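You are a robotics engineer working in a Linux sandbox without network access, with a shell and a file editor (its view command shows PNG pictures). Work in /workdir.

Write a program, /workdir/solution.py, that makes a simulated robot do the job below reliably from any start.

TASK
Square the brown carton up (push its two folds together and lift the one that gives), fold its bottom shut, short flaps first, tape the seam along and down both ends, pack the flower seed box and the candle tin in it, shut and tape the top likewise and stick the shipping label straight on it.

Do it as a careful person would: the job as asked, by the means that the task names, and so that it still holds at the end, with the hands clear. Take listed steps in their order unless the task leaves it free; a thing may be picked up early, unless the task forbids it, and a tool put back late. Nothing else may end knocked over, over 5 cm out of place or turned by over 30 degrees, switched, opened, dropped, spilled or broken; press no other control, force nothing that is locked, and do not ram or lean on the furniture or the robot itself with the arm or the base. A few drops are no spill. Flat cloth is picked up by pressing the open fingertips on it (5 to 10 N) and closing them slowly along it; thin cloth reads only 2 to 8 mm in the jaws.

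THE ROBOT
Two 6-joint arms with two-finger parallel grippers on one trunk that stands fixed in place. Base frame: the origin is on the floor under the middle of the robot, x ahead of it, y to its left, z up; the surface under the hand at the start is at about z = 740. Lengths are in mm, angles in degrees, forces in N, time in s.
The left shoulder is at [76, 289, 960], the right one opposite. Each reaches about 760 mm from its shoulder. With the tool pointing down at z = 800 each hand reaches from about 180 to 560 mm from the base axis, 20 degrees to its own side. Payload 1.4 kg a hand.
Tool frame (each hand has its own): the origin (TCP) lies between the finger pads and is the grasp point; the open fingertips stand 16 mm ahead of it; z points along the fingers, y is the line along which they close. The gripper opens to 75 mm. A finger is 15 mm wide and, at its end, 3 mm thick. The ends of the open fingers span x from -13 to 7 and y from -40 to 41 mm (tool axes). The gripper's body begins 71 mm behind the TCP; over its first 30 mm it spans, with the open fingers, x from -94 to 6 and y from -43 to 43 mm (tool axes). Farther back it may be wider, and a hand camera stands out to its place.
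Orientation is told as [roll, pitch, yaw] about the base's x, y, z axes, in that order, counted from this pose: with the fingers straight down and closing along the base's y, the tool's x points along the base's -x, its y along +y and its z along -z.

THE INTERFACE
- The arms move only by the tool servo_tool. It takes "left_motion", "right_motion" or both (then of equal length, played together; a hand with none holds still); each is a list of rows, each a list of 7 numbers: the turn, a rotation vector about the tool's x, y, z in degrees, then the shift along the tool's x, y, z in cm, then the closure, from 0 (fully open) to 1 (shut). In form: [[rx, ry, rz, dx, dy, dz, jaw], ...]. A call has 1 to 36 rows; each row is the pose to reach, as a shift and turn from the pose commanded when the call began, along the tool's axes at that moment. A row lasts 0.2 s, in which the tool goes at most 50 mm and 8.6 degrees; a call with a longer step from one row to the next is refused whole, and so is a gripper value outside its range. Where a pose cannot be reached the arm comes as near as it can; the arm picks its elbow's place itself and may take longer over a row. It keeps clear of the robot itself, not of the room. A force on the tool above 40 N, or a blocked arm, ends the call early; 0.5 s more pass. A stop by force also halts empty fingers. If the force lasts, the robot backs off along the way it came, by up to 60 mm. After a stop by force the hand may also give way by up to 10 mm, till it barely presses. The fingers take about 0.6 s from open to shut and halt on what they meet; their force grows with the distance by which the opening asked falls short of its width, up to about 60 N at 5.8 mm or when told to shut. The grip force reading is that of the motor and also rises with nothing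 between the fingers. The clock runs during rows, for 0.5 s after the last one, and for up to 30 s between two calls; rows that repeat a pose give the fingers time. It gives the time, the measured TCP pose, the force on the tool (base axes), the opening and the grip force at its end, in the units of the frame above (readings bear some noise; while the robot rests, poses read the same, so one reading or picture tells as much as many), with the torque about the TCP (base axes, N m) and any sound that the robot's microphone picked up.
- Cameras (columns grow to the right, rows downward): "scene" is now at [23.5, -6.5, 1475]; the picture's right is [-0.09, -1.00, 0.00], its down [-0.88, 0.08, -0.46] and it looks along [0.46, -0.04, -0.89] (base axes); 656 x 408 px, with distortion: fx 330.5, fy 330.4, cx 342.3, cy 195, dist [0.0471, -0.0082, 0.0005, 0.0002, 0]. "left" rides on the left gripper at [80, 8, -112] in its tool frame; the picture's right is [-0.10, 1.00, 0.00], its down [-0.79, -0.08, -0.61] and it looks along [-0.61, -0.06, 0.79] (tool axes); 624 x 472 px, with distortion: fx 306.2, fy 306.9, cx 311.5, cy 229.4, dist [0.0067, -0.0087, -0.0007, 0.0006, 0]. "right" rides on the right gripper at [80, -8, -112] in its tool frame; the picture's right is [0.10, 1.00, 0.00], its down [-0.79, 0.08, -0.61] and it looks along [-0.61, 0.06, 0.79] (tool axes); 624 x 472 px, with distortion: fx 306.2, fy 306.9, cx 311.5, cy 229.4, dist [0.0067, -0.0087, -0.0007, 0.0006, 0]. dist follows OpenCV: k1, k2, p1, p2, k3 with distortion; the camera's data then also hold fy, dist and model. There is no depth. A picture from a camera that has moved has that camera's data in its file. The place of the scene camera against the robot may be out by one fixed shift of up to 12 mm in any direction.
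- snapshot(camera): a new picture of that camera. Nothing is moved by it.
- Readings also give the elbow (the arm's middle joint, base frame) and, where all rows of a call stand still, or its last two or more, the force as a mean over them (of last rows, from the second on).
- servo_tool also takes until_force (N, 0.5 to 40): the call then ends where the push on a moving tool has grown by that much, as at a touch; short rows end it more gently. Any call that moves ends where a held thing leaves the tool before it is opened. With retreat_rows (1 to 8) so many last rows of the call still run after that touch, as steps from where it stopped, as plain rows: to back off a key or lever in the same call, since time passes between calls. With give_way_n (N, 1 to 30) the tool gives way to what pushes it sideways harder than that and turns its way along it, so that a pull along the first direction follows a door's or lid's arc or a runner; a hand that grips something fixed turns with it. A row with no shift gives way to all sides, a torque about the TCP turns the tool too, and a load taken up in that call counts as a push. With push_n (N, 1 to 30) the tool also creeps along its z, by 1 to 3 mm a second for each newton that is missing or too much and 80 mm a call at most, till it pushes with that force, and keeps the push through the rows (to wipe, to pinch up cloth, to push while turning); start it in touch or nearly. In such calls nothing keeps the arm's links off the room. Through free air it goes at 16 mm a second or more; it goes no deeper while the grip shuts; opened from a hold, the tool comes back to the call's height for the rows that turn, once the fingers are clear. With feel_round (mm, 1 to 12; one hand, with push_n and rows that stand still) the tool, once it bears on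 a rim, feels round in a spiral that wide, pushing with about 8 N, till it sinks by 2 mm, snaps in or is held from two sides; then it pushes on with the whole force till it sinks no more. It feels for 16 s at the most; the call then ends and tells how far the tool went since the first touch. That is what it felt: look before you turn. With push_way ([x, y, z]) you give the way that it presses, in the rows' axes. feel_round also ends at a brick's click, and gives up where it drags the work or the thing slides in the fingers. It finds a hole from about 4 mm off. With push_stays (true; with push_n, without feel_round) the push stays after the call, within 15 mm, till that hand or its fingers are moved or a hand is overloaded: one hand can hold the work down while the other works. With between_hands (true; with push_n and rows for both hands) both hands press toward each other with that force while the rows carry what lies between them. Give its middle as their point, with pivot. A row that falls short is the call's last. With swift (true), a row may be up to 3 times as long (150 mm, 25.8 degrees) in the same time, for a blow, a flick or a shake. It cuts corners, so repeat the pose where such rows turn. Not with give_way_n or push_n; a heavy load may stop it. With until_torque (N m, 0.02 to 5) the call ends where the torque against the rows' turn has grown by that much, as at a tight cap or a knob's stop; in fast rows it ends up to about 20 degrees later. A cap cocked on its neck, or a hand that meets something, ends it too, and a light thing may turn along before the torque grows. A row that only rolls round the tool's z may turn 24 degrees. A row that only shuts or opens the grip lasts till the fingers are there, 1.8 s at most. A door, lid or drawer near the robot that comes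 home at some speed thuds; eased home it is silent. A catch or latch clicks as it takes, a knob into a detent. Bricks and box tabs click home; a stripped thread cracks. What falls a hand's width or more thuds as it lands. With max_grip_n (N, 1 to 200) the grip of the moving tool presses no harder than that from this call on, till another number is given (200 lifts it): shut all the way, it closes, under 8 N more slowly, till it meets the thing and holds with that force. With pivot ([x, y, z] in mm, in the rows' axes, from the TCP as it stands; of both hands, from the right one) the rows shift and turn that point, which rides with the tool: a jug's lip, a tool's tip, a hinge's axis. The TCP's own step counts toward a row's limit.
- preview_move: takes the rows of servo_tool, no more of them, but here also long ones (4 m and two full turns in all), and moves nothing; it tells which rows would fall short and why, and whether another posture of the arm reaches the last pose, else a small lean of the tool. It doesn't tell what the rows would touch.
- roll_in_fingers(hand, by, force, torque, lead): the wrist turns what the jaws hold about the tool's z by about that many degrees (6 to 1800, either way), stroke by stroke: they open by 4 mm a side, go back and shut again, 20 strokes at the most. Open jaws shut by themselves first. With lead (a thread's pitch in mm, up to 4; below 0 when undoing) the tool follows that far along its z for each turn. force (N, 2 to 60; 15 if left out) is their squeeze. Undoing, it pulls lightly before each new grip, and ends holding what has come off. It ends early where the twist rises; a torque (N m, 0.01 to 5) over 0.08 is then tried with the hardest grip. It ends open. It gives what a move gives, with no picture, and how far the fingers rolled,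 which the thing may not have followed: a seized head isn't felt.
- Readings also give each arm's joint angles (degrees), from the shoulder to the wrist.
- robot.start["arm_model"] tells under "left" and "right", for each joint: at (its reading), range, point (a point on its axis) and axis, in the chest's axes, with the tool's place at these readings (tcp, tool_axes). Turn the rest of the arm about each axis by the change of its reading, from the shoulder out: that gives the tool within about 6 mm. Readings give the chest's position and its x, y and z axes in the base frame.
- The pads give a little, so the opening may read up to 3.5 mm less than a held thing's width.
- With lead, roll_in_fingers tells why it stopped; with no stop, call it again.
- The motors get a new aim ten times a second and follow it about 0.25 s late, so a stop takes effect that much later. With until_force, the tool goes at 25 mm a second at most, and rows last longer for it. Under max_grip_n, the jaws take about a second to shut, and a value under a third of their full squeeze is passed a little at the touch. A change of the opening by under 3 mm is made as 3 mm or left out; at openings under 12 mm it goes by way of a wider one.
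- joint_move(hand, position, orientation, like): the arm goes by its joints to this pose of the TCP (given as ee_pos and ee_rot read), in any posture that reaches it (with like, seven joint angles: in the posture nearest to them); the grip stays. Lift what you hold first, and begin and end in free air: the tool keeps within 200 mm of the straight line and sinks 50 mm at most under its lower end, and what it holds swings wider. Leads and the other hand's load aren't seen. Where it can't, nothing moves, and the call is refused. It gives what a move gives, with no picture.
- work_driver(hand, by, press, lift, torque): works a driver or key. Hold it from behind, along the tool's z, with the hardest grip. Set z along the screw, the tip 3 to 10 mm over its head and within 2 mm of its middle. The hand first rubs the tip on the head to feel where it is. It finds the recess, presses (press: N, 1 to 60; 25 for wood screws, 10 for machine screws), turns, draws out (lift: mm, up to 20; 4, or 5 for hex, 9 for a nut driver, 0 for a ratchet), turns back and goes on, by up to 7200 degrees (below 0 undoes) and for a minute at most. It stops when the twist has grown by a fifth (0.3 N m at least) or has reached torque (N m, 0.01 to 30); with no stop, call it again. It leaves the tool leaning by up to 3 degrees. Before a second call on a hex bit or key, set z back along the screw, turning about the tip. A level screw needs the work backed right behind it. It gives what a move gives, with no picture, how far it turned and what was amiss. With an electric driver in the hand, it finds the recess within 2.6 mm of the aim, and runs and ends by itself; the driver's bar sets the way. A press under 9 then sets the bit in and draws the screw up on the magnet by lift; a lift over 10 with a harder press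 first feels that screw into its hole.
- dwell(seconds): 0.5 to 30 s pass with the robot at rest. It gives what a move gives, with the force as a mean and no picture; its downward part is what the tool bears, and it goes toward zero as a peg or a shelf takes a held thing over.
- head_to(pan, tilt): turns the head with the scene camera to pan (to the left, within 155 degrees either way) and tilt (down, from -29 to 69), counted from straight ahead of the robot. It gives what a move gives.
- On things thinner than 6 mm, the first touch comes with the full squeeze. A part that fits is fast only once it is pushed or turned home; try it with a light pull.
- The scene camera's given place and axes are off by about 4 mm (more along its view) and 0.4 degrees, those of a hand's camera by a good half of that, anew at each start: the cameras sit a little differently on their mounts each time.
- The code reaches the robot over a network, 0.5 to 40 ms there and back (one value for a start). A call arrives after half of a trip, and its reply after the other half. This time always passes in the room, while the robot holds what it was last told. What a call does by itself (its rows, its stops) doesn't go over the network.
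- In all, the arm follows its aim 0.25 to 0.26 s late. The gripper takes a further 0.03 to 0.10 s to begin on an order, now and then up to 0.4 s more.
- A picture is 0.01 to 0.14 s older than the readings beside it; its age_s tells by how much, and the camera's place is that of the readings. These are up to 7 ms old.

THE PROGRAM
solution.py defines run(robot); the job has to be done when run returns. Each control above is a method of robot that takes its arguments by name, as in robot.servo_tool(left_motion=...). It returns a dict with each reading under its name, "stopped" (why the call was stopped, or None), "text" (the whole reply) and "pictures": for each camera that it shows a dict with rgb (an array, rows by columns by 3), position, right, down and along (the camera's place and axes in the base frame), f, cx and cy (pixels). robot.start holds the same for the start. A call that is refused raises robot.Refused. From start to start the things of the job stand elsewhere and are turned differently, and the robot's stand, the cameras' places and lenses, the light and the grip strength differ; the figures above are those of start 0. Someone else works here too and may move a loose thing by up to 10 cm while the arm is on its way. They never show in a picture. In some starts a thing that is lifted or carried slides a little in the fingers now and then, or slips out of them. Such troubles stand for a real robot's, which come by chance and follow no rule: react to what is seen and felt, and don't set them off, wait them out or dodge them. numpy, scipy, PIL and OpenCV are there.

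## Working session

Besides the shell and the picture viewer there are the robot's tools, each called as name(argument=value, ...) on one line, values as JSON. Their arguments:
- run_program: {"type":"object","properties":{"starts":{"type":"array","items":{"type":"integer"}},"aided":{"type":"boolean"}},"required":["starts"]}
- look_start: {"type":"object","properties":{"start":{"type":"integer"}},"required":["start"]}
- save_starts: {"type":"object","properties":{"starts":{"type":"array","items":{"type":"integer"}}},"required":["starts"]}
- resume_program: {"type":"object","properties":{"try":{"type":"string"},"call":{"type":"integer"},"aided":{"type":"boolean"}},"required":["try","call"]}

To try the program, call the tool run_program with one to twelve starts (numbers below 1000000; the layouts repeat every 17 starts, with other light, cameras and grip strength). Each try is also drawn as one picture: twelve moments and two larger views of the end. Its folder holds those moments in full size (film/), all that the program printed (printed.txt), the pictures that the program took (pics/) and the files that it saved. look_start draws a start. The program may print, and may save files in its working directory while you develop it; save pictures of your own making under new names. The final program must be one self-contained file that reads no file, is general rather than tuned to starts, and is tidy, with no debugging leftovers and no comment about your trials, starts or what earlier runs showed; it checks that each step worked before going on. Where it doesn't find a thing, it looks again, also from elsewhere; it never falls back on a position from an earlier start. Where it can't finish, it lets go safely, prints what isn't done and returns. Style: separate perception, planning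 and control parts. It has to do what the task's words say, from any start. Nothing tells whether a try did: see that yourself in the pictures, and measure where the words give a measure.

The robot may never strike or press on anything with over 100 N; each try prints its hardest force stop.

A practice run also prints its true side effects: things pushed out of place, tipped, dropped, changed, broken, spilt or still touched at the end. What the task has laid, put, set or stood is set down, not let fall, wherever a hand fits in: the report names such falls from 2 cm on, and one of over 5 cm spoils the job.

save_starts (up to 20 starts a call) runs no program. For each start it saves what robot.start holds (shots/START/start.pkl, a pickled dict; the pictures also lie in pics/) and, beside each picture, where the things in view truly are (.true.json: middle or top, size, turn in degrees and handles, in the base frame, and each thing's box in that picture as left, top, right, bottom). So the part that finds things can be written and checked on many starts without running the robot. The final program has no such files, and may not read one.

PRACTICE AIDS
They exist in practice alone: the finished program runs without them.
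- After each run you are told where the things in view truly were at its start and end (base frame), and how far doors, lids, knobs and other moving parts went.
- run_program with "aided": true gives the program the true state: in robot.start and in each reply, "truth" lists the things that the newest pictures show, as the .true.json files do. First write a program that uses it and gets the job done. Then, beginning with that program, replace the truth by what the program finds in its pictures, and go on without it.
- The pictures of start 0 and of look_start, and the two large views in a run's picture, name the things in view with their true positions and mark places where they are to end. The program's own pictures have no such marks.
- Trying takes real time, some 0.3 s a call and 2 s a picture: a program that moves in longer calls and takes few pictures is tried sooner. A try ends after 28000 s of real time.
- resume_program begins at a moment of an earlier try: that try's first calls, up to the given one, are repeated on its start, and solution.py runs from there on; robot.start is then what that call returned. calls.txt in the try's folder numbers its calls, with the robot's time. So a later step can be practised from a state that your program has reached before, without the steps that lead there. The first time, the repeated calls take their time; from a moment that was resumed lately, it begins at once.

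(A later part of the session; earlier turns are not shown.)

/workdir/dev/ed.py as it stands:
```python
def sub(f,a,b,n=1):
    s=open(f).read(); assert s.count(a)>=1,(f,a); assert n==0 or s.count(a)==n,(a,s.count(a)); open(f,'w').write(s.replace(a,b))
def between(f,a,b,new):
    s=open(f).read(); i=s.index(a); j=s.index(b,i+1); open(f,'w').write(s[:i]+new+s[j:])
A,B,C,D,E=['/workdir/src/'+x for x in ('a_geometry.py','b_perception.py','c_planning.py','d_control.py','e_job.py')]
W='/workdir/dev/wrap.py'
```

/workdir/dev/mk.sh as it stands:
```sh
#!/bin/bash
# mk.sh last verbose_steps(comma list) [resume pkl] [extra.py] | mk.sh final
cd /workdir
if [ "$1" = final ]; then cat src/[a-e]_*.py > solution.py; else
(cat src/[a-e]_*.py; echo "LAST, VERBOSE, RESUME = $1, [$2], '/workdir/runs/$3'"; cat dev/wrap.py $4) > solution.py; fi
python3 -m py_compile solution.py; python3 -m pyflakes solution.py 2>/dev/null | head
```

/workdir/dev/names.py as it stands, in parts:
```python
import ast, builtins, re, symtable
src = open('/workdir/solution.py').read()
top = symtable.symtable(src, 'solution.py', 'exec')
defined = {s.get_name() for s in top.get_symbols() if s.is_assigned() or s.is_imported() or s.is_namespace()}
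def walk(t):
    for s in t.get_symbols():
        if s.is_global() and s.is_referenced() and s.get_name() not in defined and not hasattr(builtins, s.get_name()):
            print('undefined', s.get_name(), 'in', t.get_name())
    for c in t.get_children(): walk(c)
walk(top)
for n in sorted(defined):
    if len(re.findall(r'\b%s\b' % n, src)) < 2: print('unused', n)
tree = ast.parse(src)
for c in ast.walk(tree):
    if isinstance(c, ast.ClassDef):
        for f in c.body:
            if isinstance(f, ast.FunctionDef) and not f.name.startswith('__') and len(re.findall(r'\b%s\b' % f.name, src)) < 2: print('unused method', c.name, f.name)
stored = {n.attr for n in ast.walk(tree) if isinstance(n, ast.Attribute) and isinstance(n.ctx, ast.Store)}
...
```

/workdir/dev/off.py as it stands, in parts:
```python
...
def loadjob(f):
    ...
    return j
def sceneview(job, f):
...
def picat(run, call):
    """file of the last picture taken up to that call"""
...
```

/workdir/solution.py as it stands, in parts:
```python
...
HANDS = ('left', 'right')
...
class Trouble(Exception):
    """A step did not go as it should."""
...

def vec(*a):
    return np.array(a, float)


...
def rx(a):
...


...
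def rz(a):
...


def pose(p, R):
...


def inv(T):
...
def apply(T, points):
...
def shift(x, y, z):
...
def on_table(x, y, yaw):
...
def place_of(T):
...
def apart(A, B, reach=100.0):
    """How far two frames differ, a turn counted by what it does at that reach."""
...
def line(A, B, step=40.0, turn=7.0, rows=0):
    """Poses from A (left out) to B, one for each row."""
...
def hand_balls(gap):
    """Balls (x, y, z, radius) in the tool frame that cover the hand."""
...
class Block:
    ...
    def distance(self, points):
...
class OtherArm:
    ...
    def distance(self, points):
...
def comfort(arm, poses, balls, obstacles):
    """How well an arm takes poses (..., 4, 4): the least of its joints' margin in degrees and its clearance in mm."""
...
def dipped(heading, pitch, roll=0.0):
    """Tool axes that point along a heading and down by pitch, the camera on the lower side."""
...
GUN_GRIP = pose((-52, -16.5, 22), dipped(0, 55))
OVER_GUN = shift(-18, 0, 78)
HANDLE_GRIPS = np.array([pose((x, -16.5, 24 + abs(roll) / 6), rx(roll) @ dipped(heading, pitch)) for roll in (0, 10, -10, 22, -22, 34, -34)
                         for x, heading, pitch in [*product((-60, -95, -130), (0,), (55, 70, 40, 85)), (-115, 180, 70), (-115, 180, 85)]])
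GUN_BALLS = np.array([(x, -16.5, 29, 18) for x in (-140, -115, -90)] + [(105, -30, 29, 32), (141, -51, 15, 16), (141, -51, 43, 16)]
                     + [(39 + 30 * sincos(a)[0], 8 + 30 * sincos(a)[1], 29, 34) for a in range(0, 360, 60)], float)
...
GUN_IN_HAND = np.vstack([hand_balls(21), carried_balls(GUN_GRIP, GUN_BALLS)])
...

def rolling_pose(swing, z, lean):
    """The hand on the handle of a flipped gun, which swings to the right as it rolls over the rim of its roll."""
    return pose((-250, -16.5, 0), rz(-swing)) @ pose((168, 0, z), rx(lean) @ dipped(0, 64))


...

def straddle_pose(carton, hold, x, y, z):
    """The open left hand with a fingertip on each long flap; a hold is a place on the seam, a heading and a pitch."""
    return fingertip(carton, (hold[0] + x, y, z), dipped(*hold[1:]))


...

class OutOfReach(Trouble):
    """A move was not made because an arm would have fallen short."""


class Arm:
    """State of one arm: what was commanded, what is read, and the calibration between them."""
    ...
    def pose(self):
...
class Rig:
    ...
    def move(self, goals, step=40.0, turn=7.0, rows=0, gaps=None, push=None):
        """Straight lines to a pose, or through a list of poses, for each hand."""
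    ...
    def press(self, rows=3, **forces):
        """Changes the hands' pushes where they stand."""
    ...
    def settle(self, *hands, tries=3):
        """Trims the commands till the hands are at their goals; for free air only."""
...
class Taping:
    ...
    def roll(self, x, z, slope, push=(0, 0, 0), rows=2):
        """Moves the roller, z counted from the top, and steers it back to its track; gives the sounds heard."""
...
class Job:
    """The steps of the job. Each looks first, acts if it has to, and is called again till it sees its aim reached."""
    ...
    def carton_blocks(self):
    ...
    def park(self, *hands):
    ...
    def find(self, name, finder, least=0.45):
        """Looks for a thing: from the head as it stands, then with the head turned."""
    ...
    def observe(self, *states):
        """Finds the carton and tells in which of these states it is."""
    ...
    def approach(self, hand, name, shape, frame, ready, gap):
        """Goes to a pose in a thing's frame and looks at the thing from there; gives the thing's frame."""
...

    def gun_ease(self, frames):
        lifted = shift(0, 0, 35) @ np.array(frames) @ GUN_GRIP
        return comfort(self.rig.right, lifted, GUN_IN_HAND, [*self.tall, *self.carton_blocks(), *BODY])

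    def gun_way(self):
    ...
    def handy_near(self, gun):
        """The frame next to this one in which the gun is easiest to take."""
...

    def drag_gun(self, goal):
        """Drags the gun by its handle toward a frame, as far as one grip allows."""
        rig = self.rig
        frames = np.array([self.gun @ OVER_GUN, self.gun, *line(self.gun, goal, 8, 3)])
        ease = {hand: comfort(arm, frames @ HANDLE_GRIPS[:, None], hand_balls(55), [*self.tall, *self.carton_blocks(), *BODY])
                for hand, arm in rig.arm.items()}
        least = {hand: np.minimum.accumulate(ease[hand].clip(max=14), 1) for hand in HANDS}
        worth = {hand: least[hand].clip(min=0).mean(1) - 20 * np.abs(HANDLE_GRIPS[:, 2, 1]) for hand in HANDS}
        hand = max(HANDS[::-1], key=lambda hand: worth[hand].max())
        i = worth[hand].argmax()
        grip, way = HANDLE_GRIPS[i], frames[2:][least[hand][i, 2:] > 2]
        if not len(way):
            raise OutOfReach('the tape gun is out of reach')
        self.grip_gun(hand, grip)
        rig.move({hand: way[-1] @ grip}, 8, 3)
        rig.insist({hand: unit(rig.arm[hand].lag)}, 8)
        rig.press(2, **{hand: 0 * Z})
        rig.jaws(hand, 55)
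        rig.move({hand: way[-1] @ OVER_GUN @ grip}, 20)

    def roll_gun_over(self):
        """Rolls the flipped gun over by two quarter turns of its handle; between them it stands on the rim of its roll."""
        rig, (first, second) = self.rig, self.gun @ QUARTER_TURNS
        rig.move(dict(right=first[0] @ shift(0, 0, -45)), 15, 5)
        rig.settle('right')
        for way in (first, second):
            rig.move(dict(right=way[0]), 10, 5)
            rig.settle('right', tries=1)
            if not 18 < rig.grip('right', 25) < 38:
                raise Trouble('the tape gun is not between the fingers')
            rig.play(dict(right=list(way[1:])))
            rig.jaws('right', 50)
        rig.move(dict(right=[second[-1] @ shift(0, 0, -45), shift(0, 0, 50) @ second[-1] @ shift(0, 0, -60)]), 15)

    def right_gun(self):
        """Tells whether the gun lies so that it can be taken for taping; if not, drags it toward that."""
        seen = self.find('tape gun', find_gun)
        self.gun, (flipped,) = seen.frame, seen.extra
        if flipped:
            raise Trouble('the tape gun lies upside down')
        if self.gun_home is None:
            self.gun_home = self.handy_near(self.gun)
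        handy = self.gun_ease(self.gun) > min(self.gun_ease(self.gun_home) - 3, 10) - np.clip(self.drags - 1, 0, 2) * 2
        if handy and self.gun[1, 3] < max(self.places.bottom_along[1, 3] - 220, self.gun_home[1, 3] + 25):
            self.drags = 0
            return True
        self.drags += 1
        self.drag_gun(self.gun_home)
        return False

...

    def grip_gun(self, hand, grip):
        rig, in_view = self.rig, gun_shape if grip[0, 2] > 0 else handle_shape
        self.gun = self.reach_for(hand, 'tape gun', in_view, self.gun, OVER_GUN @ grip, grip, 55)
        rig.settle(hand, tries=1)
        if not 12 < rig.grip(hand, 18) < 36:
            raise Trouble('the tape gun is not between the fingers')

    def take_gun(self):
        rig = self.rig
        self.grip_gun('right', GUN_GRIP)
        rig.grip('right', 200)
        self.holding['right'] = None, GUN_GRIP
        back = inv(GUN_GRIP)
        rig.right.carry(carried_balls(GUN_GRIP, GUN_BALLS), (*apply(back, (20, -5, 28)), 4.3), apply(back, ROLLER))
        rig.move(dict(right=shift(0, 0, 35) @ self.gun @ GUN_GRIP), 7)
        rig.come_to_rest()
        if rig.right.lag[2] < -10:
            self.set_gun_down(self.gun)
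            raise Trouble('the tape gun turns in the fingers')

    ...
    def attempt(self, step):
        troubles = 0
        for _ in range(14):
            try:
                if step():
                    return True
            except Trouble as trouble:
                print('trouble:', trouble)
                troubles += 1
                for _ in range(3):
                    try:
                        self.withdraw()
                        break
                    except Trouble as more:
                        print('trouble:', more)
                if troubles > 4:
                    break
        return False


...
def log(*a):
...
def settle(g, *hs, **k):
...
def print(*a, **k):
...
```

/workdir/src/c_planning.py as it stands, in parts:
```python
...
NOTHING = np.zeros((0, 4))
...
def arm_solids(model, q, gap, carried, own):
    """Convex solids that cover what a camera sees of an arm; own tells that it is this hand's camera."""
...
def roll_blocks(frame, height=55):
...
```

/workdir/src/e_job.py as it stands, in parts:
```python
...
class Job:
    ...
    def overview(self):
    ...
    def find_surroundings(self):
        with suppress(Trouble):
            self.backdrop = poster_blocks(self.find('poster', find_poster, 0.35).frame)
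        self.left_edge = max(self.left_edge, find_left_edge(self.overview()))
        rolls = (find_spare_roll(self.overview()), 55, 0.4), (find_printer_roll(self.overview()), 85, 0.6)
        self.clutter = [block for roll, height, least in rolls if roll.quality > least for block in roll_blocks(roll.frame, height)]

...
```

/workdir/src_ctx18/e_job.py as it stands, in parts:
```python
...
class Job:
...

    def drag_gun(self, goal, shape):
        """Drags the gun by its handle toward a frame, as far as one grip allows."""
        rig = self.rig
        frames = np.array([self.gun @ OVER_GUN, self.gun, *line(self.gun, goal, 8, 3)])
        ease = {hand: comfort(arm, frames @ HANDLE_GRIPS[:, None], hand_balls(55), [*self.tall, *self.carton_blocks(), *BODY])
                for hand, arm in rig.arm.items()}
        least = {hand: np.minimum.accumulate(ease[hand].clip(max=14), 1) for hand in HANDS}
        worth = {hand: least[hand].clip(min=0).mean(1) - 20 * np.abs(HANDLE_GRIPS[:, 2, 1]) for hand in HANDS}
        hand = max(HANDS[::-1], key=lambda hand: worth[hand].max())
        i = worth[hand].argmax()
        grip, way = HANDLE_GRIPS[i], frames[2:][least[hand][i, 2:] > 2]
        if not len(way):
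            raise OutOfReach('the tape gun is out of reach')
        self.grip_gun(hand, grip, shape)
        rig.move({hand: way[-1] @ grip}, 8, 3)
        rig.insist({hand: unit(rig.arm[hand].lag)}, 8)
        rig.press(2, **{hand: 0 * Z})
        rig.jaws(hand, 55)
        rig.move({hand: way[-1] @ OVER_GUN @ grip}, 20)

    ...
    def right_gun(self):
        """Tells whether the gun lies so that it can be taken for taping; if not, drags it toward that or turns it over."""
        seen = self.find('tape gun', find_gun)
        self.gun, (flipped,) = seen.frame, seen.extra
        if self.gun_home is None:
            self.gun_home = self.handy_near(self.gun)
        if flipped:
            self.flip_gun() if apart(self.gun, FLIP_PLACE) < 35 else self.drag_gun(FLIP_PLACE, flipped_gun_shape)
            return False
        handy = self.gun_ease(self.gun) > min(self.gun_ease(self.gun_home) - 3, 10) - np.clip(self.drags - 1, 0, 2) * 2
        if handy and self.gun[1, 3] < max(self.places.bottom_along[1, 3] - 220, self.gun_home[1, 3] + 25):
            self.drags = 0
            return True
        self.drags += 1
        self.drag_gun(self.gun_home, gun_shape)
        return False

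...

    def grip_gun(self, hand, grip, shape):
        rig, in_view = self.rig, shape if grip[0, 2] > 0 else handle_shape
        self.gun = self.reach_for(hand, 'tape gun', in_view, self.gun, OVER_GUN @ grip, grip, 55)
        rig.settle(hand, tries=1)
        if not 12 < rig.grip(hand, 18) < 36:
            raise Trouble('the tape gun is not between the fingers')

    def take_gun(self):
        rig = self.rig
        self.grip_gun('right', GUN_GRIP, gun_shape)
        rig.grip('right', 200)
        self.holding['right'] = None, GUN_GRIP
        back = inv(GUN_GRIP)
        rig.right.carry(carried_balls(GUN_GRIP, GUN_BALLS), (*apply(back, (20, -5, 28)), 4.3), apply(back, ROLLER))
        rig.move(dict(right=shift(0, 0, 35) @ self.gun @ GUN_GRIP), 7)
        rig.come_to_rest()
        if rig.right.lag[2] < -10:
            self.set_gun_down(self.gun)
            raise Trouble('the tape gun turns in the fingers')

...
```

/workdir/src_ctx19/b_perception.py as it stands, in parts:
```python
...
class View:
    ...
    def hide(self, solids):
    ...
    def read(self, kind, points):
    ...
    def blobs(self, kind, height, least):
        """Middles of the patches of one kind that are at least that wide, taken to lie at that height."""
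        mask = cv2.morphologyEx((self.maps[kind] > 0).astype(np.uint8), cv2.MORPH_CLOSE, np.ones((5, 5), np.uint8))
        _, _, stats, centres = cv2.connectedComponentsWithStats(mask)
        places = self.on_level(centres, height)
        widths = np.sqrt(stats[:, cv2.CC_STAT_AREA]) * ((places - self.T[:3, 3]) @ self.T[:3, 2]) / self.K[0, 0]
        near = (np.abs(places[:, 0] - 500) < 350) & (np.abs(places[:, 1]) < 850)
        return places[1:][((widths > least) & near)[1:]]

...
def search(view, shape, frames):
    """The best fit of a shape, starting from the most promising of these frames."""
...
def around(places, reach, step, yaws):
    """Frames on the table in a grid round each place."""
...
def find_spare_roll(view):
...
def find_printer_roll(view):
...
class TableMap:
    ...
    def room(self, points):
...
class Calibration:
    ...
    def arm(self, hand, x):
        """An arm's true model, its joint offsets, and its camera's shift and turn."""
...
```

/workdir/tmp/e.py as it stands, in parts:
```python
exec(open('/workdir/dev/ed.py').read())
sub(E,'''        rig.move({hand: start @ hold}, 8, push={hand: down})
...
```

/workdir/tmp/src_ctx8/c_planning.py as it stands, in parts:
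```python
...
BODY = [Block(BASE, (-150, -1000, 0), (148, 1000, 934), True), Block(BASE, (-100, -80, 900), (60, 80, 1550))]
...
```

View /workdir/tmp/a.png

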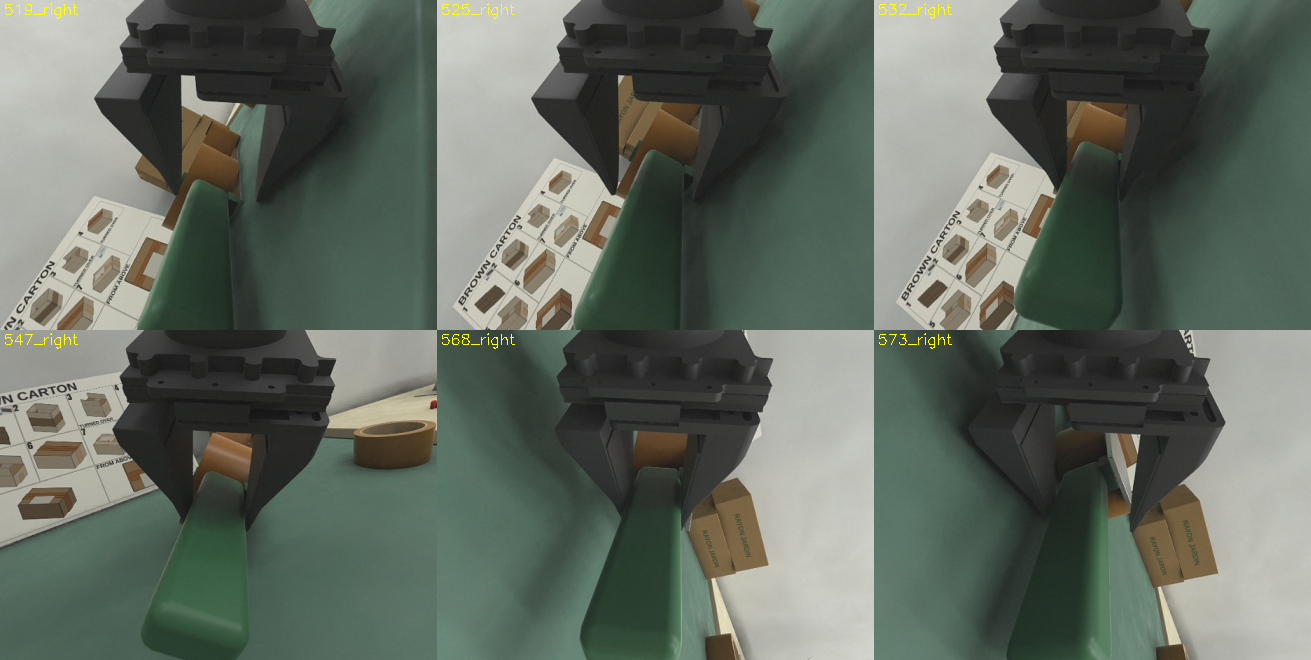

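```bash
cd /workdir && grep -n "def find_spare_roll" -A12 src/b_perception.py; python3 - <<'E'
exec(open('/workdir/dev/ed.py').read())
between(C, 'def rolling_pose(', 'def straddle_pose(', '''def swung_gun(swing):
    """Where a flipped gun gets to as it rolls to the right over the rim of its roll."""
    return pose((-250, -16.5, 0), rz(-swing)) @ shift(250, 16.5, 0)


def rolling_way(*points):
    return np.array([swung_gun(swing) @ pose((-86, -16.5, z), rx(lean) @ dipped(0, 64)) for swing, z, lean in points])


TO_HANDLE = rolling_way((-14, 105, -60), (-14, 75, -60), (-10, 35, -64), (2, 35, -64))
ROLLING = rolling_way((3, 48, -58), (6, 65, -40), (12, 80, -15), (20, 80, 5), (28, 80, 28), (35, 66, 52), (38, 52, 65))
OFF_HANDLE = rolling_way((40, 37, 65), (55, 62, 62), (56, 130, 45))


def rolling_place(arm, gun, obstacles):
    """The frame from which a flipped gun is best rolled over; its own, if that will do."""
    frames = np.array([gun, *[on_table(*place) for place in product(range(480, 591, 25), range(-520, -299, 20), range(-15, 26, 5))]])
    ease = comfort(arm, frames[:, None] @ np.vstack([TO_HANDLE, ROLLING, OFF_HANDLE]), hand_balls(55), obstacles).min(1)
    swept = np.array([[apply(frame @ swung_gun(swing), GUN_BALLS[:, :3]) for swing in (-15, 15, 45)] for frame in frames])
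    ease = np.min([ease, *[(obstacle.distance(swept) - GUN_BALLS[:, 3]).min((1, 2)) / 2 for obstacle in obstacles]], 0)
    if ease[0] > 6 and gun[0, 3] > 450:
        return gun
    if ease[1:].max() < 12:
        raise OutOfReach('there is no room to turn the tape gun over')
    return frames[1 + np.argmax(ease[1:] - [0.01 * apart(gun, frame) for frame in frames[1:]])]


''')
sub(D, '''class OutOfReach(Trouble):
    """A move was not made because an arm would have fallen short."""


''', '')
sub(A, '''def vec(*a):''', '''class OutOfReach(Trouble):
    """A move was not made because an arm would have fallen short or lacked room."""


def vec(*a):''')
between(E, '    def roll_gun_over(self):', '    def right_gun(self):', '''    def roll_gun_over(self):
        """Slips a fingertip under the flipped gun's handle and rolls the gun over on the table."""
        rig = self.rig
        gun = self.approach('right', 'tape gun', flipped_gun_shape, self.gun, OVER_GUN @ GUN_GRIP, 55)
        rig.move(dict(right=list(gun @ TO_HANDLE[:2])), 15, 5)
        rig.settle('right')
        rig.move(dict(right=gun @ TO_HANDLE[2]), 10, push=dict(right=-1.5 * Z))
        rig.move(dict(right=gun @ TO_HANDLE[3]), 6, push=dict(right=-1 * Z - 1.5 * gun[:3, 1]))
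        rig.press(2, right=0 * Z)
        if not 30 < rig.grip('right', 200) < 45:
            raise Trouble('the tape gun is not between the fingers')
        rig.move(dict(right=list(gun @ ROLLING)), 8, 4)
        rig.right.gripping = False
        rig.move(dict(right=gun @ OFF_HANDLE[0]), rows=6, gaps=dict(right=np.linspace(36, 55, 6)))
        rig.move(dict(right=list(gun @ OFF_HANDLE[1:])), 12)

''')
sub(E, '''if not, drags it toward that."""
        seen = self.find('tape gun', find_gun)
        self.gun, (flipped,) = seen.frame, seen.extra
        if flipped:
            raise Trouble('the tape gun lies upside down')
        if self.gun_home is None:
            self.gun_home = self.handy_near(self.gun)
''', '''if not, drags it toward that or turns it over."""
        seen = self.find('tape gun', find_gun)
        self.gun, (flipped,) = seen.frame, seen.extra
        if self.gun_home is None:
            self.gun_home = self.handy_near(self.gun)
        if flipped:
            place = rolling_place(self.rig.right, self.gun, [*self.round_gun(), *self.clutter])
            self.roll_gun_over() if place is self.gun else self.drag_gun(place, flipped_gun_shape)
            return False
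''')
sub(E, 'self.drag_gun(self.gun_home)', 'self.drag_gun(self.gun_home, gun_shape)')
sub(E, '''    def gun_ease(self, frames):
        lifted = shift(0, 0, 35) @ np.array(frames) @ GUN_GRIP
        return comfort(self.rig.right, lifted, GUN_IN_HAND, [*self.tall, *self.carton_blocks(), *BODY])
''', '''    def round_gun(self):
        return [*self.tall, *self.carton_blocks(), *BODY]

    def gun_ease(self, frames):
        return comfort(self.rig.right, shift(0, 0, 35) @ np.array(frames) @ GUN_GRIP, GUN_IN_HAND, self.round_gun())
''')
between(E, '    def drag_gun(self, goal):', '        if not len(way):', '''    def drag_gun(self, goal, shape):
        """Drags the gun by its handle toward a frame, as far as one grip allows; flipped, its plate covers the handle's root."""
        rig, grips = self.rig, HANDLE_GRIPS[(shape is gun_shape) | (HANDLE_GRIPS[:, 0, 3] < -90)]
        frames = np.array([self.gun @ OVER_GUN, self.gun, *line(self.gun, goal, 8, 3)])
        ease = {hand: comfort(arm, frames @ grips[:, None], hand_balls(55), self.round_gun()) for hand, arm in rig.arm.items()}
        least = {hand: np.minimum.accumulate(ease[hand].clip(max=14), 1) for hand in HANDS}
        worth = {hand: least[hand].clip(min=0).mean(1) - 20 * np.abs(grips[:, 2, 1]) for hand in HANDS}
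        hand = max(HANDS[::-1], key=lambda hand: worth[hand].max())
        i = worth[hand].argmax()
        grip, way = grips[i], frames[2:][least[hand][i, 2:] > 2]
''')
sub(E, 'self.grip_gun(hand, grip)', 'self.grip_gun(hand, grip, shape)')
sub(E, '''    def grip_gun(self, hand, grip):
        rig, in_view = self.rig, gun_shape if''', '''    def grip_gun(self, hand, grip, shape):
        rig, in_view = self.rig, shape if''')
sub(E, "self.grip_gun('right', GUN_GRIP)", "self.grip_gun('right', GUN_GRIP, gun_shape)")
sub(E, "if not 12 < rig.grip(hand, 18) < 36:", "if not 12 < rig.grip(hand, 18) < 36 + 10 * abs(grip[2, 1]):")
sub(E, "for _ in range(14):", "for _ in range(20):")
E
cat > dev/x_turn.py <<'E'
def mirror(W): return shift(0, -33, 0) @ np.diag([1, -1, 1, 1.]) @ W @ np.diag([1, -1, 1, 1.])
def mess(job):
    global TO_HANDLE, ROLLING, OFF_HANDLE, flipped_gun_shape
    job.observe(job.state)
    job.gun = job.find('tape gun', find_gun).frame
    if job.gun_home is None: job.gun_home = job.handy_near(job.gun)
    place = on_table(500, -605, -40)
    for _ in range(3):
        if apart(job.gun, place) > 25:
            job.drag_gun(place, gun_shape); job.gun = job.find('tape gun', find_gun).frame
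    keep = TO_HANDLE, ROLLING, OFF_HANDLE, flipped_gun_shape
    TO_HANDLE, ROLLING, OFF_HANDLE, flipped_gun_shape = *map(mirror, keep[:3]), gun_shape
    job.roll_gun_over()
    TO_HANDLE, ROLLING, OFF_HANDLE, flipped_gun_shape = keep
    for goal in THEN:
        job.gun = job.find('tape gun', find_gun).frame; job.drag_gun(on_table(*goal), flipped_gun_shape)
    job.park(); log('messed')
_tape_end, MESSED = Job.tape_end, []
def tape_end(job, upright):
    if not MESSED: MESSED.append(1); mess(job)
    return _tape_end(job, upright)
Job.tape_end = tape_end
THEN = [(523, -476, 54)]
E
dev/mk.sh final; python3 dev/names.py; awk 'length > 140' solution.py; dev/mk.sh 11 "" 136_start175/state10.pkl dev/x_turn.py
cat > tmp/rp.py <<'E'
exec(open('/workdir/dev/off.py').read())
for d in sorted(glob.glob('/workdir/runs/13[46]_start*')):
  for st in (10, 15):
    f = d[len('/workdir/runs/'):] + f'/state{st}.pkl'
    if not os.path.exists('/workdir/runs/' + f): continue
    job = loadjob(f); out = []
    for fr in (job.carton.frame, job.places.aside):
        job.carton.frame = fr; t = time.time()
        try: out.append(place_of(rolling_place(job.rig.right, on_table(523, -476, 54), [*job.round_gun(), *job.clutter])))
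        except OutOfReach: out.append(None)
    print(f, *out, 'roll', [np.round(inv(b.back)[:2, 3]) for b in job.clutter[::6]], round(time.time() - t, 1))
E
python3 tmp/rp.py
```

```text
380:def find_spare_roll(view):
381-    return search(view, spare_roll_shape, around([p for p in view.blobs('card', 24, 30) if p[0] < 600 and p[1] > 150], 30, 10, [0]))
382-
383-
384-def find_printer_roll(view):
385-    return search(view, printer_roll_shape, around([p for p in view.blobs('pale', 30, 20) if p[1] > 150], 60, 10, [0]))
386-
387-
388-def find_feeder(view):
389-    yaws = range(-60, 61, 12)
390-    guesses = around(view.blobs('dark', 60, 40), 60, 10, yaws) + around(view.blobs('pale', FEEDER_TOP, 40), 20, 10, yaws)
391-    return search(view, feeder_shape, guesses)
392-
stored only set()
134_start175/state10.pkl [ 555. -500.  -15.] [ 555. -500.  -15.] roll [array([490., 255.]), array([710., 224.])] 1.0
134_start176/state10.pkl [ 480. -520.   -5.] [ 480. -520.   -5.] roll [array([386., 309.]), array([605., 278.])] 1.0
134_start176/state15.pkl [ 480. -520.   -5.] [ 480. -520.   -5.] roll [array([386., 309.]), array([605., 278.])] 1.0
134_start177/state10.pkl [ 505. -500.  -15.] [ 505. -500.  -15.] roll [array([437., 306.]), array([657., 276.])] 1.0
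134_start177/state15.pkl [ 505. -500.  -15.] [ 505. -500.  -15.] roll [array([437., 306.]), array([657., 276.])] 1.1
134_start178/state10.pkl None None roll [array([435., 362.]), array([657., 324.])] 1.1
134_start178/state15.pkl None None roll [array([435., 362.]), array([657., 324.])] 1.0
134_start179/state10.pkl [ 555. -520.  -15.] [ 580. -440.   -5.] roll [array([483., 259.]), array([703., 230.])] 1.0
134_start179/state15.pkl [ 555. -520.  -15.] [ 580. -440.   -5.] roll [array([483., 259.]), array([703., 230.])] 1.1
134_start180/state10.pkl [ 530. -520.  -15.] [ 530. -520.  -15.] roll [array([333., 363.]), array([555., 325.])] 1.1
134_start180/state15.pkl [ 530. -520.  -15.] [ 530. -520.  -15.] roll [array([333., 363.]), array([555., 325.])] 1.0
134_start181/state10.pkl [ 505. -500.  -15.] [ 505. -500.  -15.] roll [array([438., 304.]), array([655., 274.])] 1.0
134_start181/state15.pkl [ 505. -500.  -15.] [ 505. -500.  -15.] roll [array([438., 304.]), array([655., 274.])] 1.0
134_start182/state10.pkl [ 530. -520.  -15.] [ 530. -520.  -15.] roll [array([381., 358.]), array([602., 322.])] 1.0
134_start182/state15.pkl [ 530. -520.  -15.] [ 530. -520.  -15.] roll [array([381., 358.]), array([602., 322.])] 1.1
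134_start183/state10.pkl None None roll [array([385., 253.]), array([602., 225.])] 1.0
134_start183/state15.pkl None None roll [array([385., 253.]), array([602., 225.])] 1.0
134_start184/state10.pkl [ 505. -480.  -15.] [ 505. -460.  -15.] roll [array([491., 257.]), array([713., 226.])] 1.0
134_start184/state15.pkl [ 505. -480.  -15.] [ 505. -460.  -15.] roll [array([491., 257.]), array([713., 226.])] 1.0
136_start175/state10.pkl [ 555. -500.  -15.] [ 555. -500.  -15.] roll [array([490., 255.]), array([710., 225.])] 1.0
136_start175/state15.pkl [ 555. -520.  -15.] [ 555. -500.  -15.] roll [array([490., 255.]), array([710., 225.])] 1.0
136_start184/state10.pkl [ 505. -460.  -15.] [ 505. -460.  -15.] roll [array([489., 257.]), array([711., 227.])] 1.1
136_start184/state15.pkl [ 505. -500.  -15.] [ 505. -460.  -15.] roll [array([489., 257.]), array([711., 227.])] 1.1
136_start185/state10.pkl [ 480. -520.  -15.] [ 480. -520.  -15.] roll [array([606., 377.])] 0.7
136_start185/state15.pkl [ 480. -520.  -15.] [ 480. -520.  -15.] roll [array([606., 377.])] 0.7
136_start186/state10.pkl None None roll [array([337., 254.]), array([554., 225.])] 1.0
136_start186/state15.pkl None None roll [array([337., 254.]), array([554., 225.])] 1.0
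136_start187/state10.pkl [ 530. -500.  -10.] [ 530. -500.  -10.] roll [array([555., 375.])] 0.7
136_start187/state15.pkl [ 530. -500.  -10.] [ 530. -500.  -10.] roll [array([555., 375.])] 0.7
136_start201/state10.pkl [ 505. -480.  -15.] [ 505. -460.  -15.] roll [array([489., 256.]), array([710., 226.])] 1.0
136_start201/state15.pkl [ 505. -480.  -15.] [ 505. -460.  -15.] roll [array([489., 256.]), array([710., 226.])] 1.0
```

```bash
cd /workdir && grep -n "^class TableMap" -A42 src/b_perception.py; cat > tmp/rp2.py <<'E'
exec(open('/workdir/dev/off.py').read())
ims = []
for d in sorted(glob.glob('/workdir/runs/13[46]_start*'))[:15] + ['/workdir/runs/129_start17' + k for k in '1234']:
    run = d[len('/workdir/runs/'):]
    if run in ('136_start175', '136_start184'): continue
    job = loadjob(run + '/state10.pkl'); call = int(re.search(r'\[10:(\d+)', open(d + '/printed.txt').read())[1])
    v = sceneview(job, picat(run, call + 1))
    for h, a in job.rig.arm.items(): v.hide(arm_solids(a.model, a.q, a.width, NOTHING, False))
    s = search(v, spare_roll_shape, around([p for p in v.blobs('card', 24, 30) if p[1] < job.gun[1, 3] - 70 and p[0] < job.gun[0, 3] + 60], 30, 10, [0]))
    print(run, place_of(job.gun), place_of(s.frame), round(s.quality, 2), 'poster', inv(job.backdrop[0].back)[:2, 3], 'back', inv(job.backdrop[1].back)[0, 3] - job.backdrop[1].half[0])
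    ims.append(v.rgb[60:300, 330:656])
ims += [0 * ims[0]] * (-len(ims) % 5)
cv2.imwrite('/workdir/tmp/a.png', np.vstack([np.hstack(ims[i:i + 5]) for i in range(0, len(ims), 5)])[..., ::-1])
E
python3 tmp/rp2.py
```

```text
454:class TableMap:
455-    """How far each place on the table is from its edge and from anything that stands on it or overhangs it."""
456-    CELL, LOW = 5.0, vec(100, -900)
457-
458-    def __init__(self, view, ignored, overhang):
459-        xs, ys = np.arange(self.LOW[0], 950, self.CELL), np.arange(self.LOW[1], 700, self.CELL)
460-        grid = np.stack(np.broadcast_arrays(xs[:, None], ys[None], TABLE), -1)
461-        bare = cv2.blur(view.read('table', grid), (3, 3)) > 0
462-        cover = np.zeros(view.warm.shape, np.uint8)
463-        for solid in ignored:
464-            cv2.fillConvexPoly(cover, cv2.convexHull(view.project(solid).round().astype(np.int32)), 1)
465-        cover = cv2.dilate(cover, np.ones((9, 9), np.uint8)).astype(np.float32)
466-        top = cv2.convexHull(cv2.findNonZero(ndimage.binary_opening(bare, iterations=3).astype(np.uint8)))
467-        within = cv2.fillConvexPoly(np.zeros(bare.shape, np.uint8), top, 1) > 0
468-        free = (bare | (sample(cover, view.project(grid), 0) > 0.5)) & within & (overhang.distance(grid + FEEDER_TOP * Z) > 3)
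469-        self.free = ndimage.distance_transform_edt(free) * self.CELL
470-        self.inside = ndimage.distance_transform_edt(within) * self.CELL
471-
472-    def look_up(self, field, points):
473-        index = (np.asarray(points, float)[..., :2] - self.LOW) / self.CELL
474-        return ndimage.map_coordinates(field, np.moveaxis(index, -1, 0), order=1)
475-
476-    def room(self, points):
477-        return self.look_up(self.free, points)
478-
479-    def from_edge(self, points):
480-        return self.look_up(self.inside, points)
481-
482-
483-# The flat carton is the target by which the arms and the cameras are calibrated.
484-
485-def flat_outline():
486-    """Edge points of the flat carton in its own frame: upper layer, lower layer, direction, outward."""
487-    left, right = -108.5, 258.5
488-    sides = [((left + 3, -SHORT_TIP, 7.5), (36, -SHORT_TIP, 11)), ((46, -LONG_TIP, 12.5), (right - 3, -LONG_TIP, 12.5)),
489-             ((right, 4 - LONG_TIP, 12.5), (right, -56, 12.5)), ((right + 4, -45, 12), (right + 4, 45, 12)),
490-             ((right, 56, 12.5), (right, LONG_TIP - 4, 12.5)), ((right - 3, LONG_TIP, 12.5), (46, LONG_TIP, 12.5)),
491-             ((36, SHORT_TIP, 11), (left + 3, SHORT_TIP, 7.5)), ((left, LONG_TIP - 4, 7), (left, 56, 7)),
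492-             ((left - 3.5, 45, 7), (left - 3.5, -45, 7)), ((left, -56, 7), (left, 4 - LONG_TIP, 7))]
493-    upper, along = [], []
494-    for a, b in sides:
495-        n = round(math.dist(a, b) / 10)
496-        upper += list(np.linspace(a, b, n))Traceback (most recent call last):
  File "/workdir/tmp/rp2.py", line 10, in <module>
    print(run, place_of(job.gun), place_of(s.frame), round(s.quality, 2), 'poster', inv(job.backdrop[0].back)[:2, 3], 'back', inv(job.backdrop[1].back)[0, 3] - job.backdrop[1].half[0])
                                  ~~~~~~~~^^^^^^^^^
  File "/workdir/src/a_geometry.py", line 114, in place_of
    return vec(T[0, 3], T[1, 3], yaw_of(T))
               ~^^^^^^
TypeError: 'NoneType' object is not subscriptable
```

View /workdir/tmp/a.png

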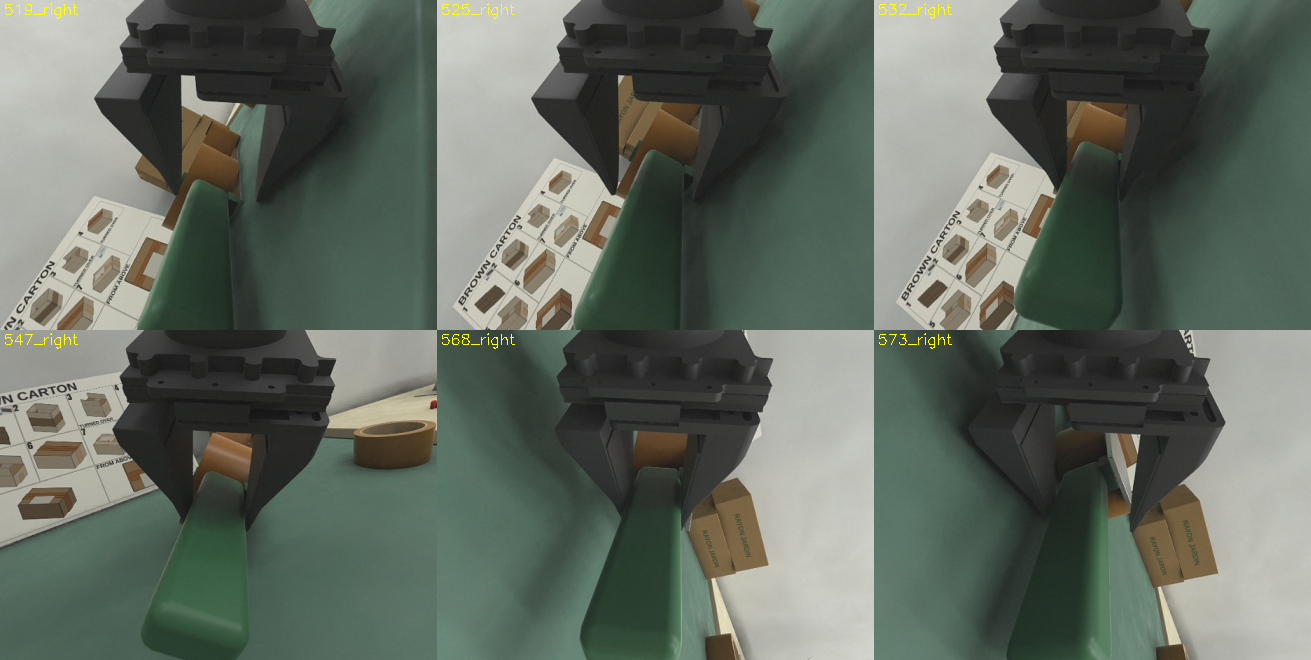

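```bash
cd /workdir && sed -i 's/place_of(s.frame), round/s.frame is not None and place_of(s.frame), round/' tmp/rp2.py && python3 tmp/rp2.py
```

```text
134_start175 [ 593.6 -659.5    2.9] False -1.0 poster [1001.4 -378.3] back 915.0
134_start176 [ 499.4 -523.8   10.2] [ 460.7 -811.2    3.5] 0.77 poster [ 816.4 -196.7] back 730.0
134_start177 [ 529.5 -648.7   -7.6] [ 511.9 -814.5    6.7] 0.79 poster [ 922.1 -310.5] back 835.0
134_start178 [ 504.5 -601.1    1.7] [ 513.5 -764.9    7.7] 0.78 poster [ 841.4 -273.3] back 755.0
134_start179 [ 548.9 -577.6    7.3] False -1.0 poster [ 992.1 -220.5] back 905.0
134_start180 [ 445.1 -559.6   13.8] [ 409.6 -767.5    5.5] 0.79 poster [ 867.4 -152.8] back 780.0
134_start181 [ 571.7 -598.6   13.1] [ 514.7 -814.9    7.7] 0.79 poster [ 891.4 -196.7] back 805.0
134_start182 [ 480.  -536.8   14.3] [ 467.2 -766.9   11.8] 0.77 poster [ 917.4 -197.2] back 830.0
134_start183 [ 484.6 -667.3  -11.7] False -1.0 poster [ 779.4 -346. ] back 695.0
134_start184 [ 595.5 -636.8    1.3] False -1.0 poster [ 958.  -338.2] back 875.0
136_start185 [ 462.5 -532.4  -10.5] [ 468.7 -714.8   11.5] 0.75 poster [ 817.4 -197.8] back 730.0
136_start186 [ 438.9 -627.7   -5.4] [ 410.3 -868.    19.4] 0.87 poster [ 751.4 -301.7] back 665.0
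136_start187 [ 355.8 -525.1   16.6] [ 414.8 -714.4    3.1] 0.73 poster [ 862.1 -129.5] back 775.0
129_start171 [ 518.1 -594.4   10.4] False -1.0 poster [ 963.  -311.8] back 880.0
129_start172 [ 552.2 -645.3   30.6] False -1.0 poster [ 876.4 -273.3] back 790.0
129_start173 [ 494.7 -630.1    3.9] [ 466.1 -813.6    1.6] 0.79 poster [ 907.1 -175.5] back 820.0
129_start174 [ 463.7 -521.6    5.3] [ 462.2 -762.7   10.9] 0.77 poster [ 857.4 -272.8] back 770.0
```

View /workdir/tmp/a.png

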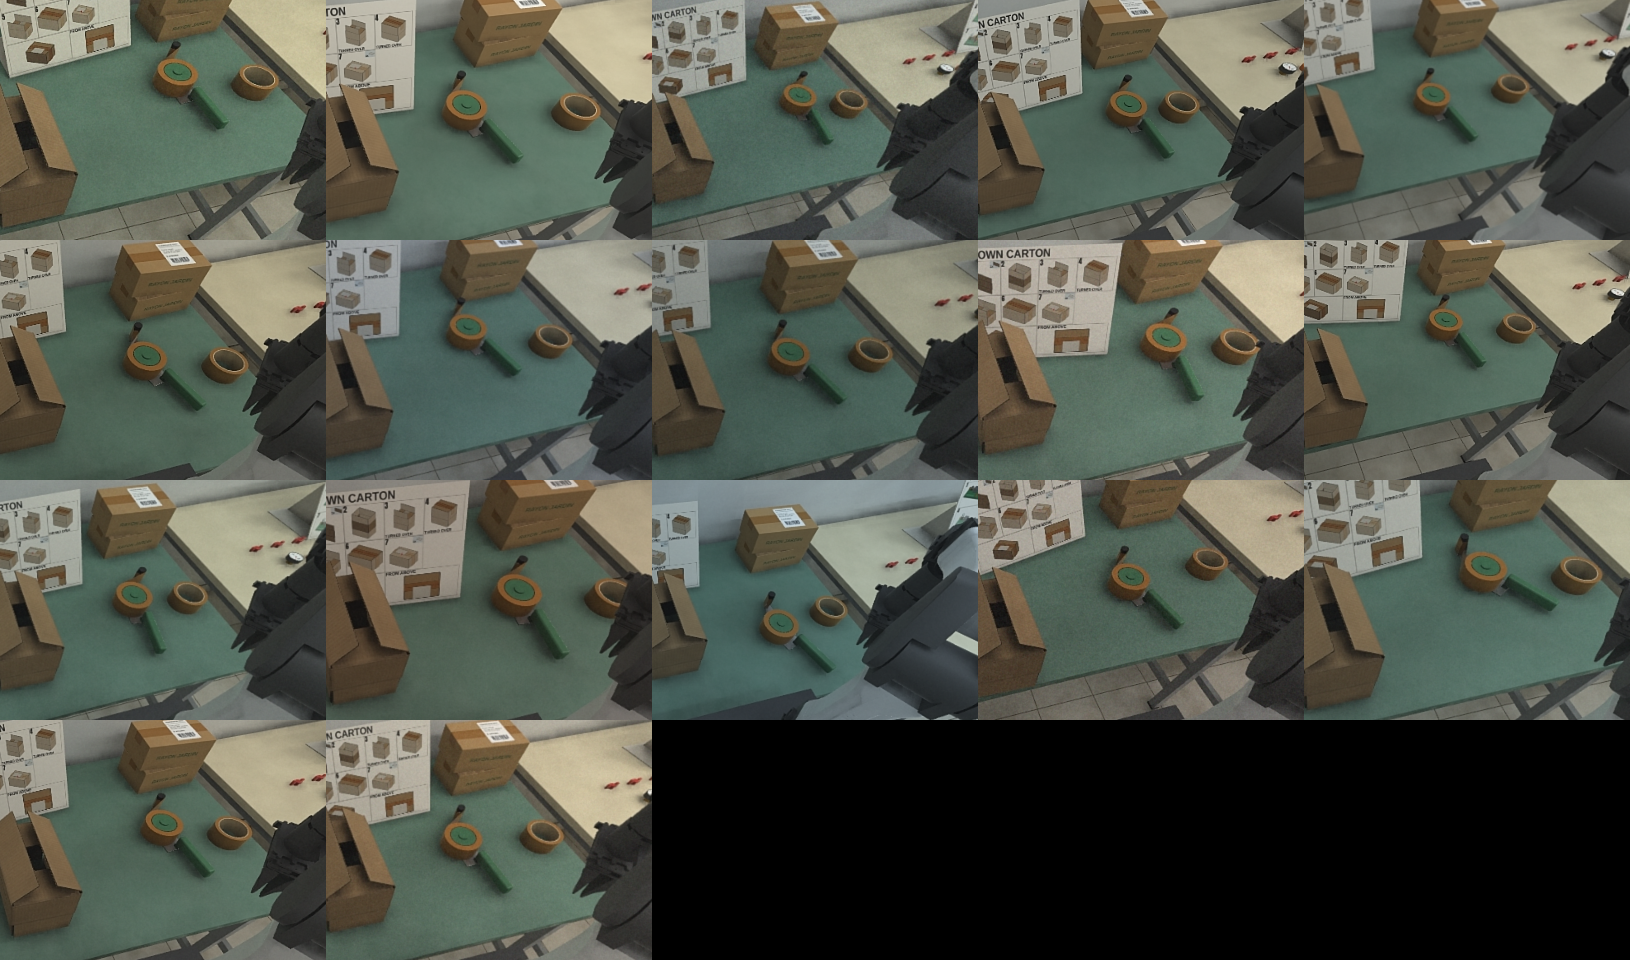

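```bash
cd /workdir && python3 - <<'E'
exec(open('/workdir/dev/ed.py').read())
between(C, 'def swung_gun(', 'def straddle_pose(', '''def rolling_way(*points):
    """Hand poses at the handle of a flipped gun, which moves and swings a little to the right as it is rolled over."""
    return np.array([pose((-86, -16.5 - aside, z), rz(-swing) @ rx(lean) @ dipped(0, 64)) for aside, swing, z, lean in points])


TO_HANDLE = rolling_way((-40, -5, 105, -58), (-40, -5, 75, -60), (-30, 0, 35, -64), (5, 0, 35, -64))
ROLLING = rolling_way((8, 2, 50, -58), (12, 4, 70, -40), (18, 8, 86, -15), (25, 12, 88, 5), (32, 16, 86, 28), (40, 20, 68, 52),
                      (46, 22, 52, 65))
OFF_HANDLE = rolling_way((52, 24, 37, 65), (95, 30, 62, 62), (98, 30, 130, 45))


def rolling_place(arm, gun, obstacles):
    """The frame from which a flipped gun is best rolled over; its own, if that will do."""
    frames = np.array([gun, *[on_table(*place) for place in product(range(430, 571, 20), range(-600, -399, 25), range(-30, 11, 5))]])
    ease = comfort(arm, frames[:, None] @ np.vstack([TO_HANDLE, ROLLING[1::2], OFF_HANDLE]), hand_balls(55), obstacles).min(1)
    swept = np.array([[apply(frame @ pose((0, y, 0), rz(yaw)), GUN_BALLS[:, :3]) for y, yaw in ((10, 15), (-85, -28))] for frame in frames])
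    ease = np.min([ease, *[(obstacle.distance(swept) - GUN_BALLS[:, 3]).min((1, 2)) for obstacle in obstacles]], 0)
    if ease[0] > np.clip(ease.max() - 12, 3, 8) and gun[0, 3] > 410:
        return gun
    if ease.max() < 7:
        raise OutOfReach('there is no room to turn the tape gun over')
    return frames[1 + np.argmax(ease[1:] - [0.01 * apart(gun, frame) for frame in frames[1:]])]


''')
between(B, 'def find_spare_roll(view):', 'def find_printer_roll', '''def find_spare_roll(view, low, high):
    places = [p for p in view.blobs('card', 24, 30) if np.all(p[:2] > low) and np.all(p[:2] < high)]
    return search(view, spare_roll_shape, around(places, 30, 10, [0]))


''')
sub(B, "(np.abs(places[:, 1]) < 850)", "(np.abs(places[:, 1] + 100) < 850)")
sub(E, '''        rolls = (find_spare_roll(self.overview()), 55, 0.4), (find_printer_roll(self.overview()), 85, 0.6)
''', '''        rolls = [(find_spare_roll(self.overview(), (0, 150), (600, 999)), 55, 0.4), (find_printer_roll(self.overview()), 85, 0.6)]
        if self.gun is not None:
            rolls.append((find_spare_roll(self.overview(), (0, -999), self.gun[:2, 3] + (110, -80)), 55, 0.6))
''')
E
grep -n "clutter" src/*.py; cat > tmp/rp.py <<'E'
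exec(open('/workdir/dev/off.py').read())
for d in sorted(glob.glob('/workdir/runs/13[46]_start*'))[:15] + ['/workdir/runs/129_start17' + k for k in '1234']:
    run = d[len('/workdir/runs/'):]
    if run in ('136_start175', '136_start184'): continue
    job = loadjob(run + '/state10.pkl'); call = int(re.search(r'\[10:(\d+)', open(d + '/printed.txt').read())[1])
    v = sceneview(job, picat(run, call + 1))
    for h, a in job.rig.arm.items(): v.hide(arm_solids(a.model, a.q, a.width, NOTHING, False))
    s = find_spare_roll(v, (0, -999), job.gun[:2, 3] + (110, -80)); out = []
    if s.quality > 0.6: job.clutter += roll_blocks(s.frame)
    obs = [*job.round_gun(), *job.clutter]; t = time.time()
    try:
        p = rolling_place(job.rig.right, on_table(523, -476, 54), obs); t = time.time() - t
        out = [place_of(p), [int(rolling_place(job.rig.right, g, obs) is g) for g in (on_table(*place_of(p) + e) for e in ((0, 0, 0), (0, 10, 6), (8, -5, -4), (-8, 0, 3)))]]
    except OutOfReach: pass
    print(run, s.frame is not None and place_of(s.frame)[:2], round(s.quality, 2), *out, round(t % 100, 1))
E
python3 tmp/rp.py
```

```text
src/e_job.py:243:        self.state, self.carton, self.clutter = 'flat', None, []
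src/e_job.py:282:        return [*self.tall, *feeder_blocks(self.feeder), *gun_blocks(self.gun), *self.clutter, *BODY]
src/e_job.py:395:        self.clutter = [block for roll, height, least in rolls if roll.quality > least for block in roll_blocks(roll.frame, height)]
src/e_job.py:821:            place = rolling_place(self.rig.right, self.gun, [*self.round_gun(), *self.clutter])
134_start175 [ 565.4 -863.8] 0.8 [ 530. -525.  -20.] [1, 1, 1, 1] 1.2
134_start176 [ 460.7 -811.2] 0.77 [ 530. -550.  -20.] [1, 1, 1, 1] 1.2
134_start177 [ 511.9 -814.5] 0.79 [ 530. -500.  -15.] [1, 1, 1, 1] 1.2
134_start178 [ 513.5 -764.9] 0.78 [ 450. -450.    0.] [1, 1, 1, 1] 1.2
134_start179 [ 570.8 -860.6] 0.81 [ 570. -475.  -10.] [1, 1, 1, 1] 1.2
134_start180 [ 409.6 -767.5] 0.79 [ 550. -500.  -20.] [1, 1, 1, 1] 1.3
134_start181 [ 514.7 -814.9] 0.79 [ 530. -500.  -20.] [1, 1, 1, 1] 1.2
134_start182 [ 467.2 -766.9] 0.77 [ 550. -475.  -10.] [1, 1, 1, 1] 1.2
134_start183 [ 462.5 -867.8] 0.86 [ 430. -575.  -10.] [1, 1, 1, 1] 1.2
134_start184 [ 559.3 -860.7] 0.8 [ 550. -525.  -20.] [1, 1, 1, 1] 1.4
136_start185 [ 468.7 -714.8] 0.75 [ 490. -475.   -5.] [1, 1, 1, 1] 1.1
136_start186 [ 410.3 -868. ] 0.87 [ 490. -600.  -25.] [1, 1, 1, 1] 1.5
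136_start187 [ 414.8 -714.4] 0.73 [ 450. -475.   -5.] [1, 0, 1, 1] 1.0
129_start171 [ 567.2 -863.2] 0.82 [ 550. -500.  -15.] [1, 1, 1, 1] 1.4
129_start172 [ 514.  -862.1] 0.79 [ 550. -525.  -20.] [1, 1, 1, 1] 1.4
129_start173 [ 466.1 -813.6] 0.79 [ 550. -550.  -20.] [1, 1, 1, 1] 1.5
129_start174 [ 462.2 -762.7] 0.77 [ 530. -525.  -15.] [1, 0, 1, 1] 1.6
```

```bash
cd /workdir && sed -i 's/place = on_table(500, -605, -40)/place = on_table(*MESS_AT)/' dev/x_turn.py && echo "MESS_AT = (520, -540, -35)" >> dev/x_turn.py && dev/mk.sh 11 "" 136_start175/state10.pkl dev/x_turn.py
```

```text
(no output)
```

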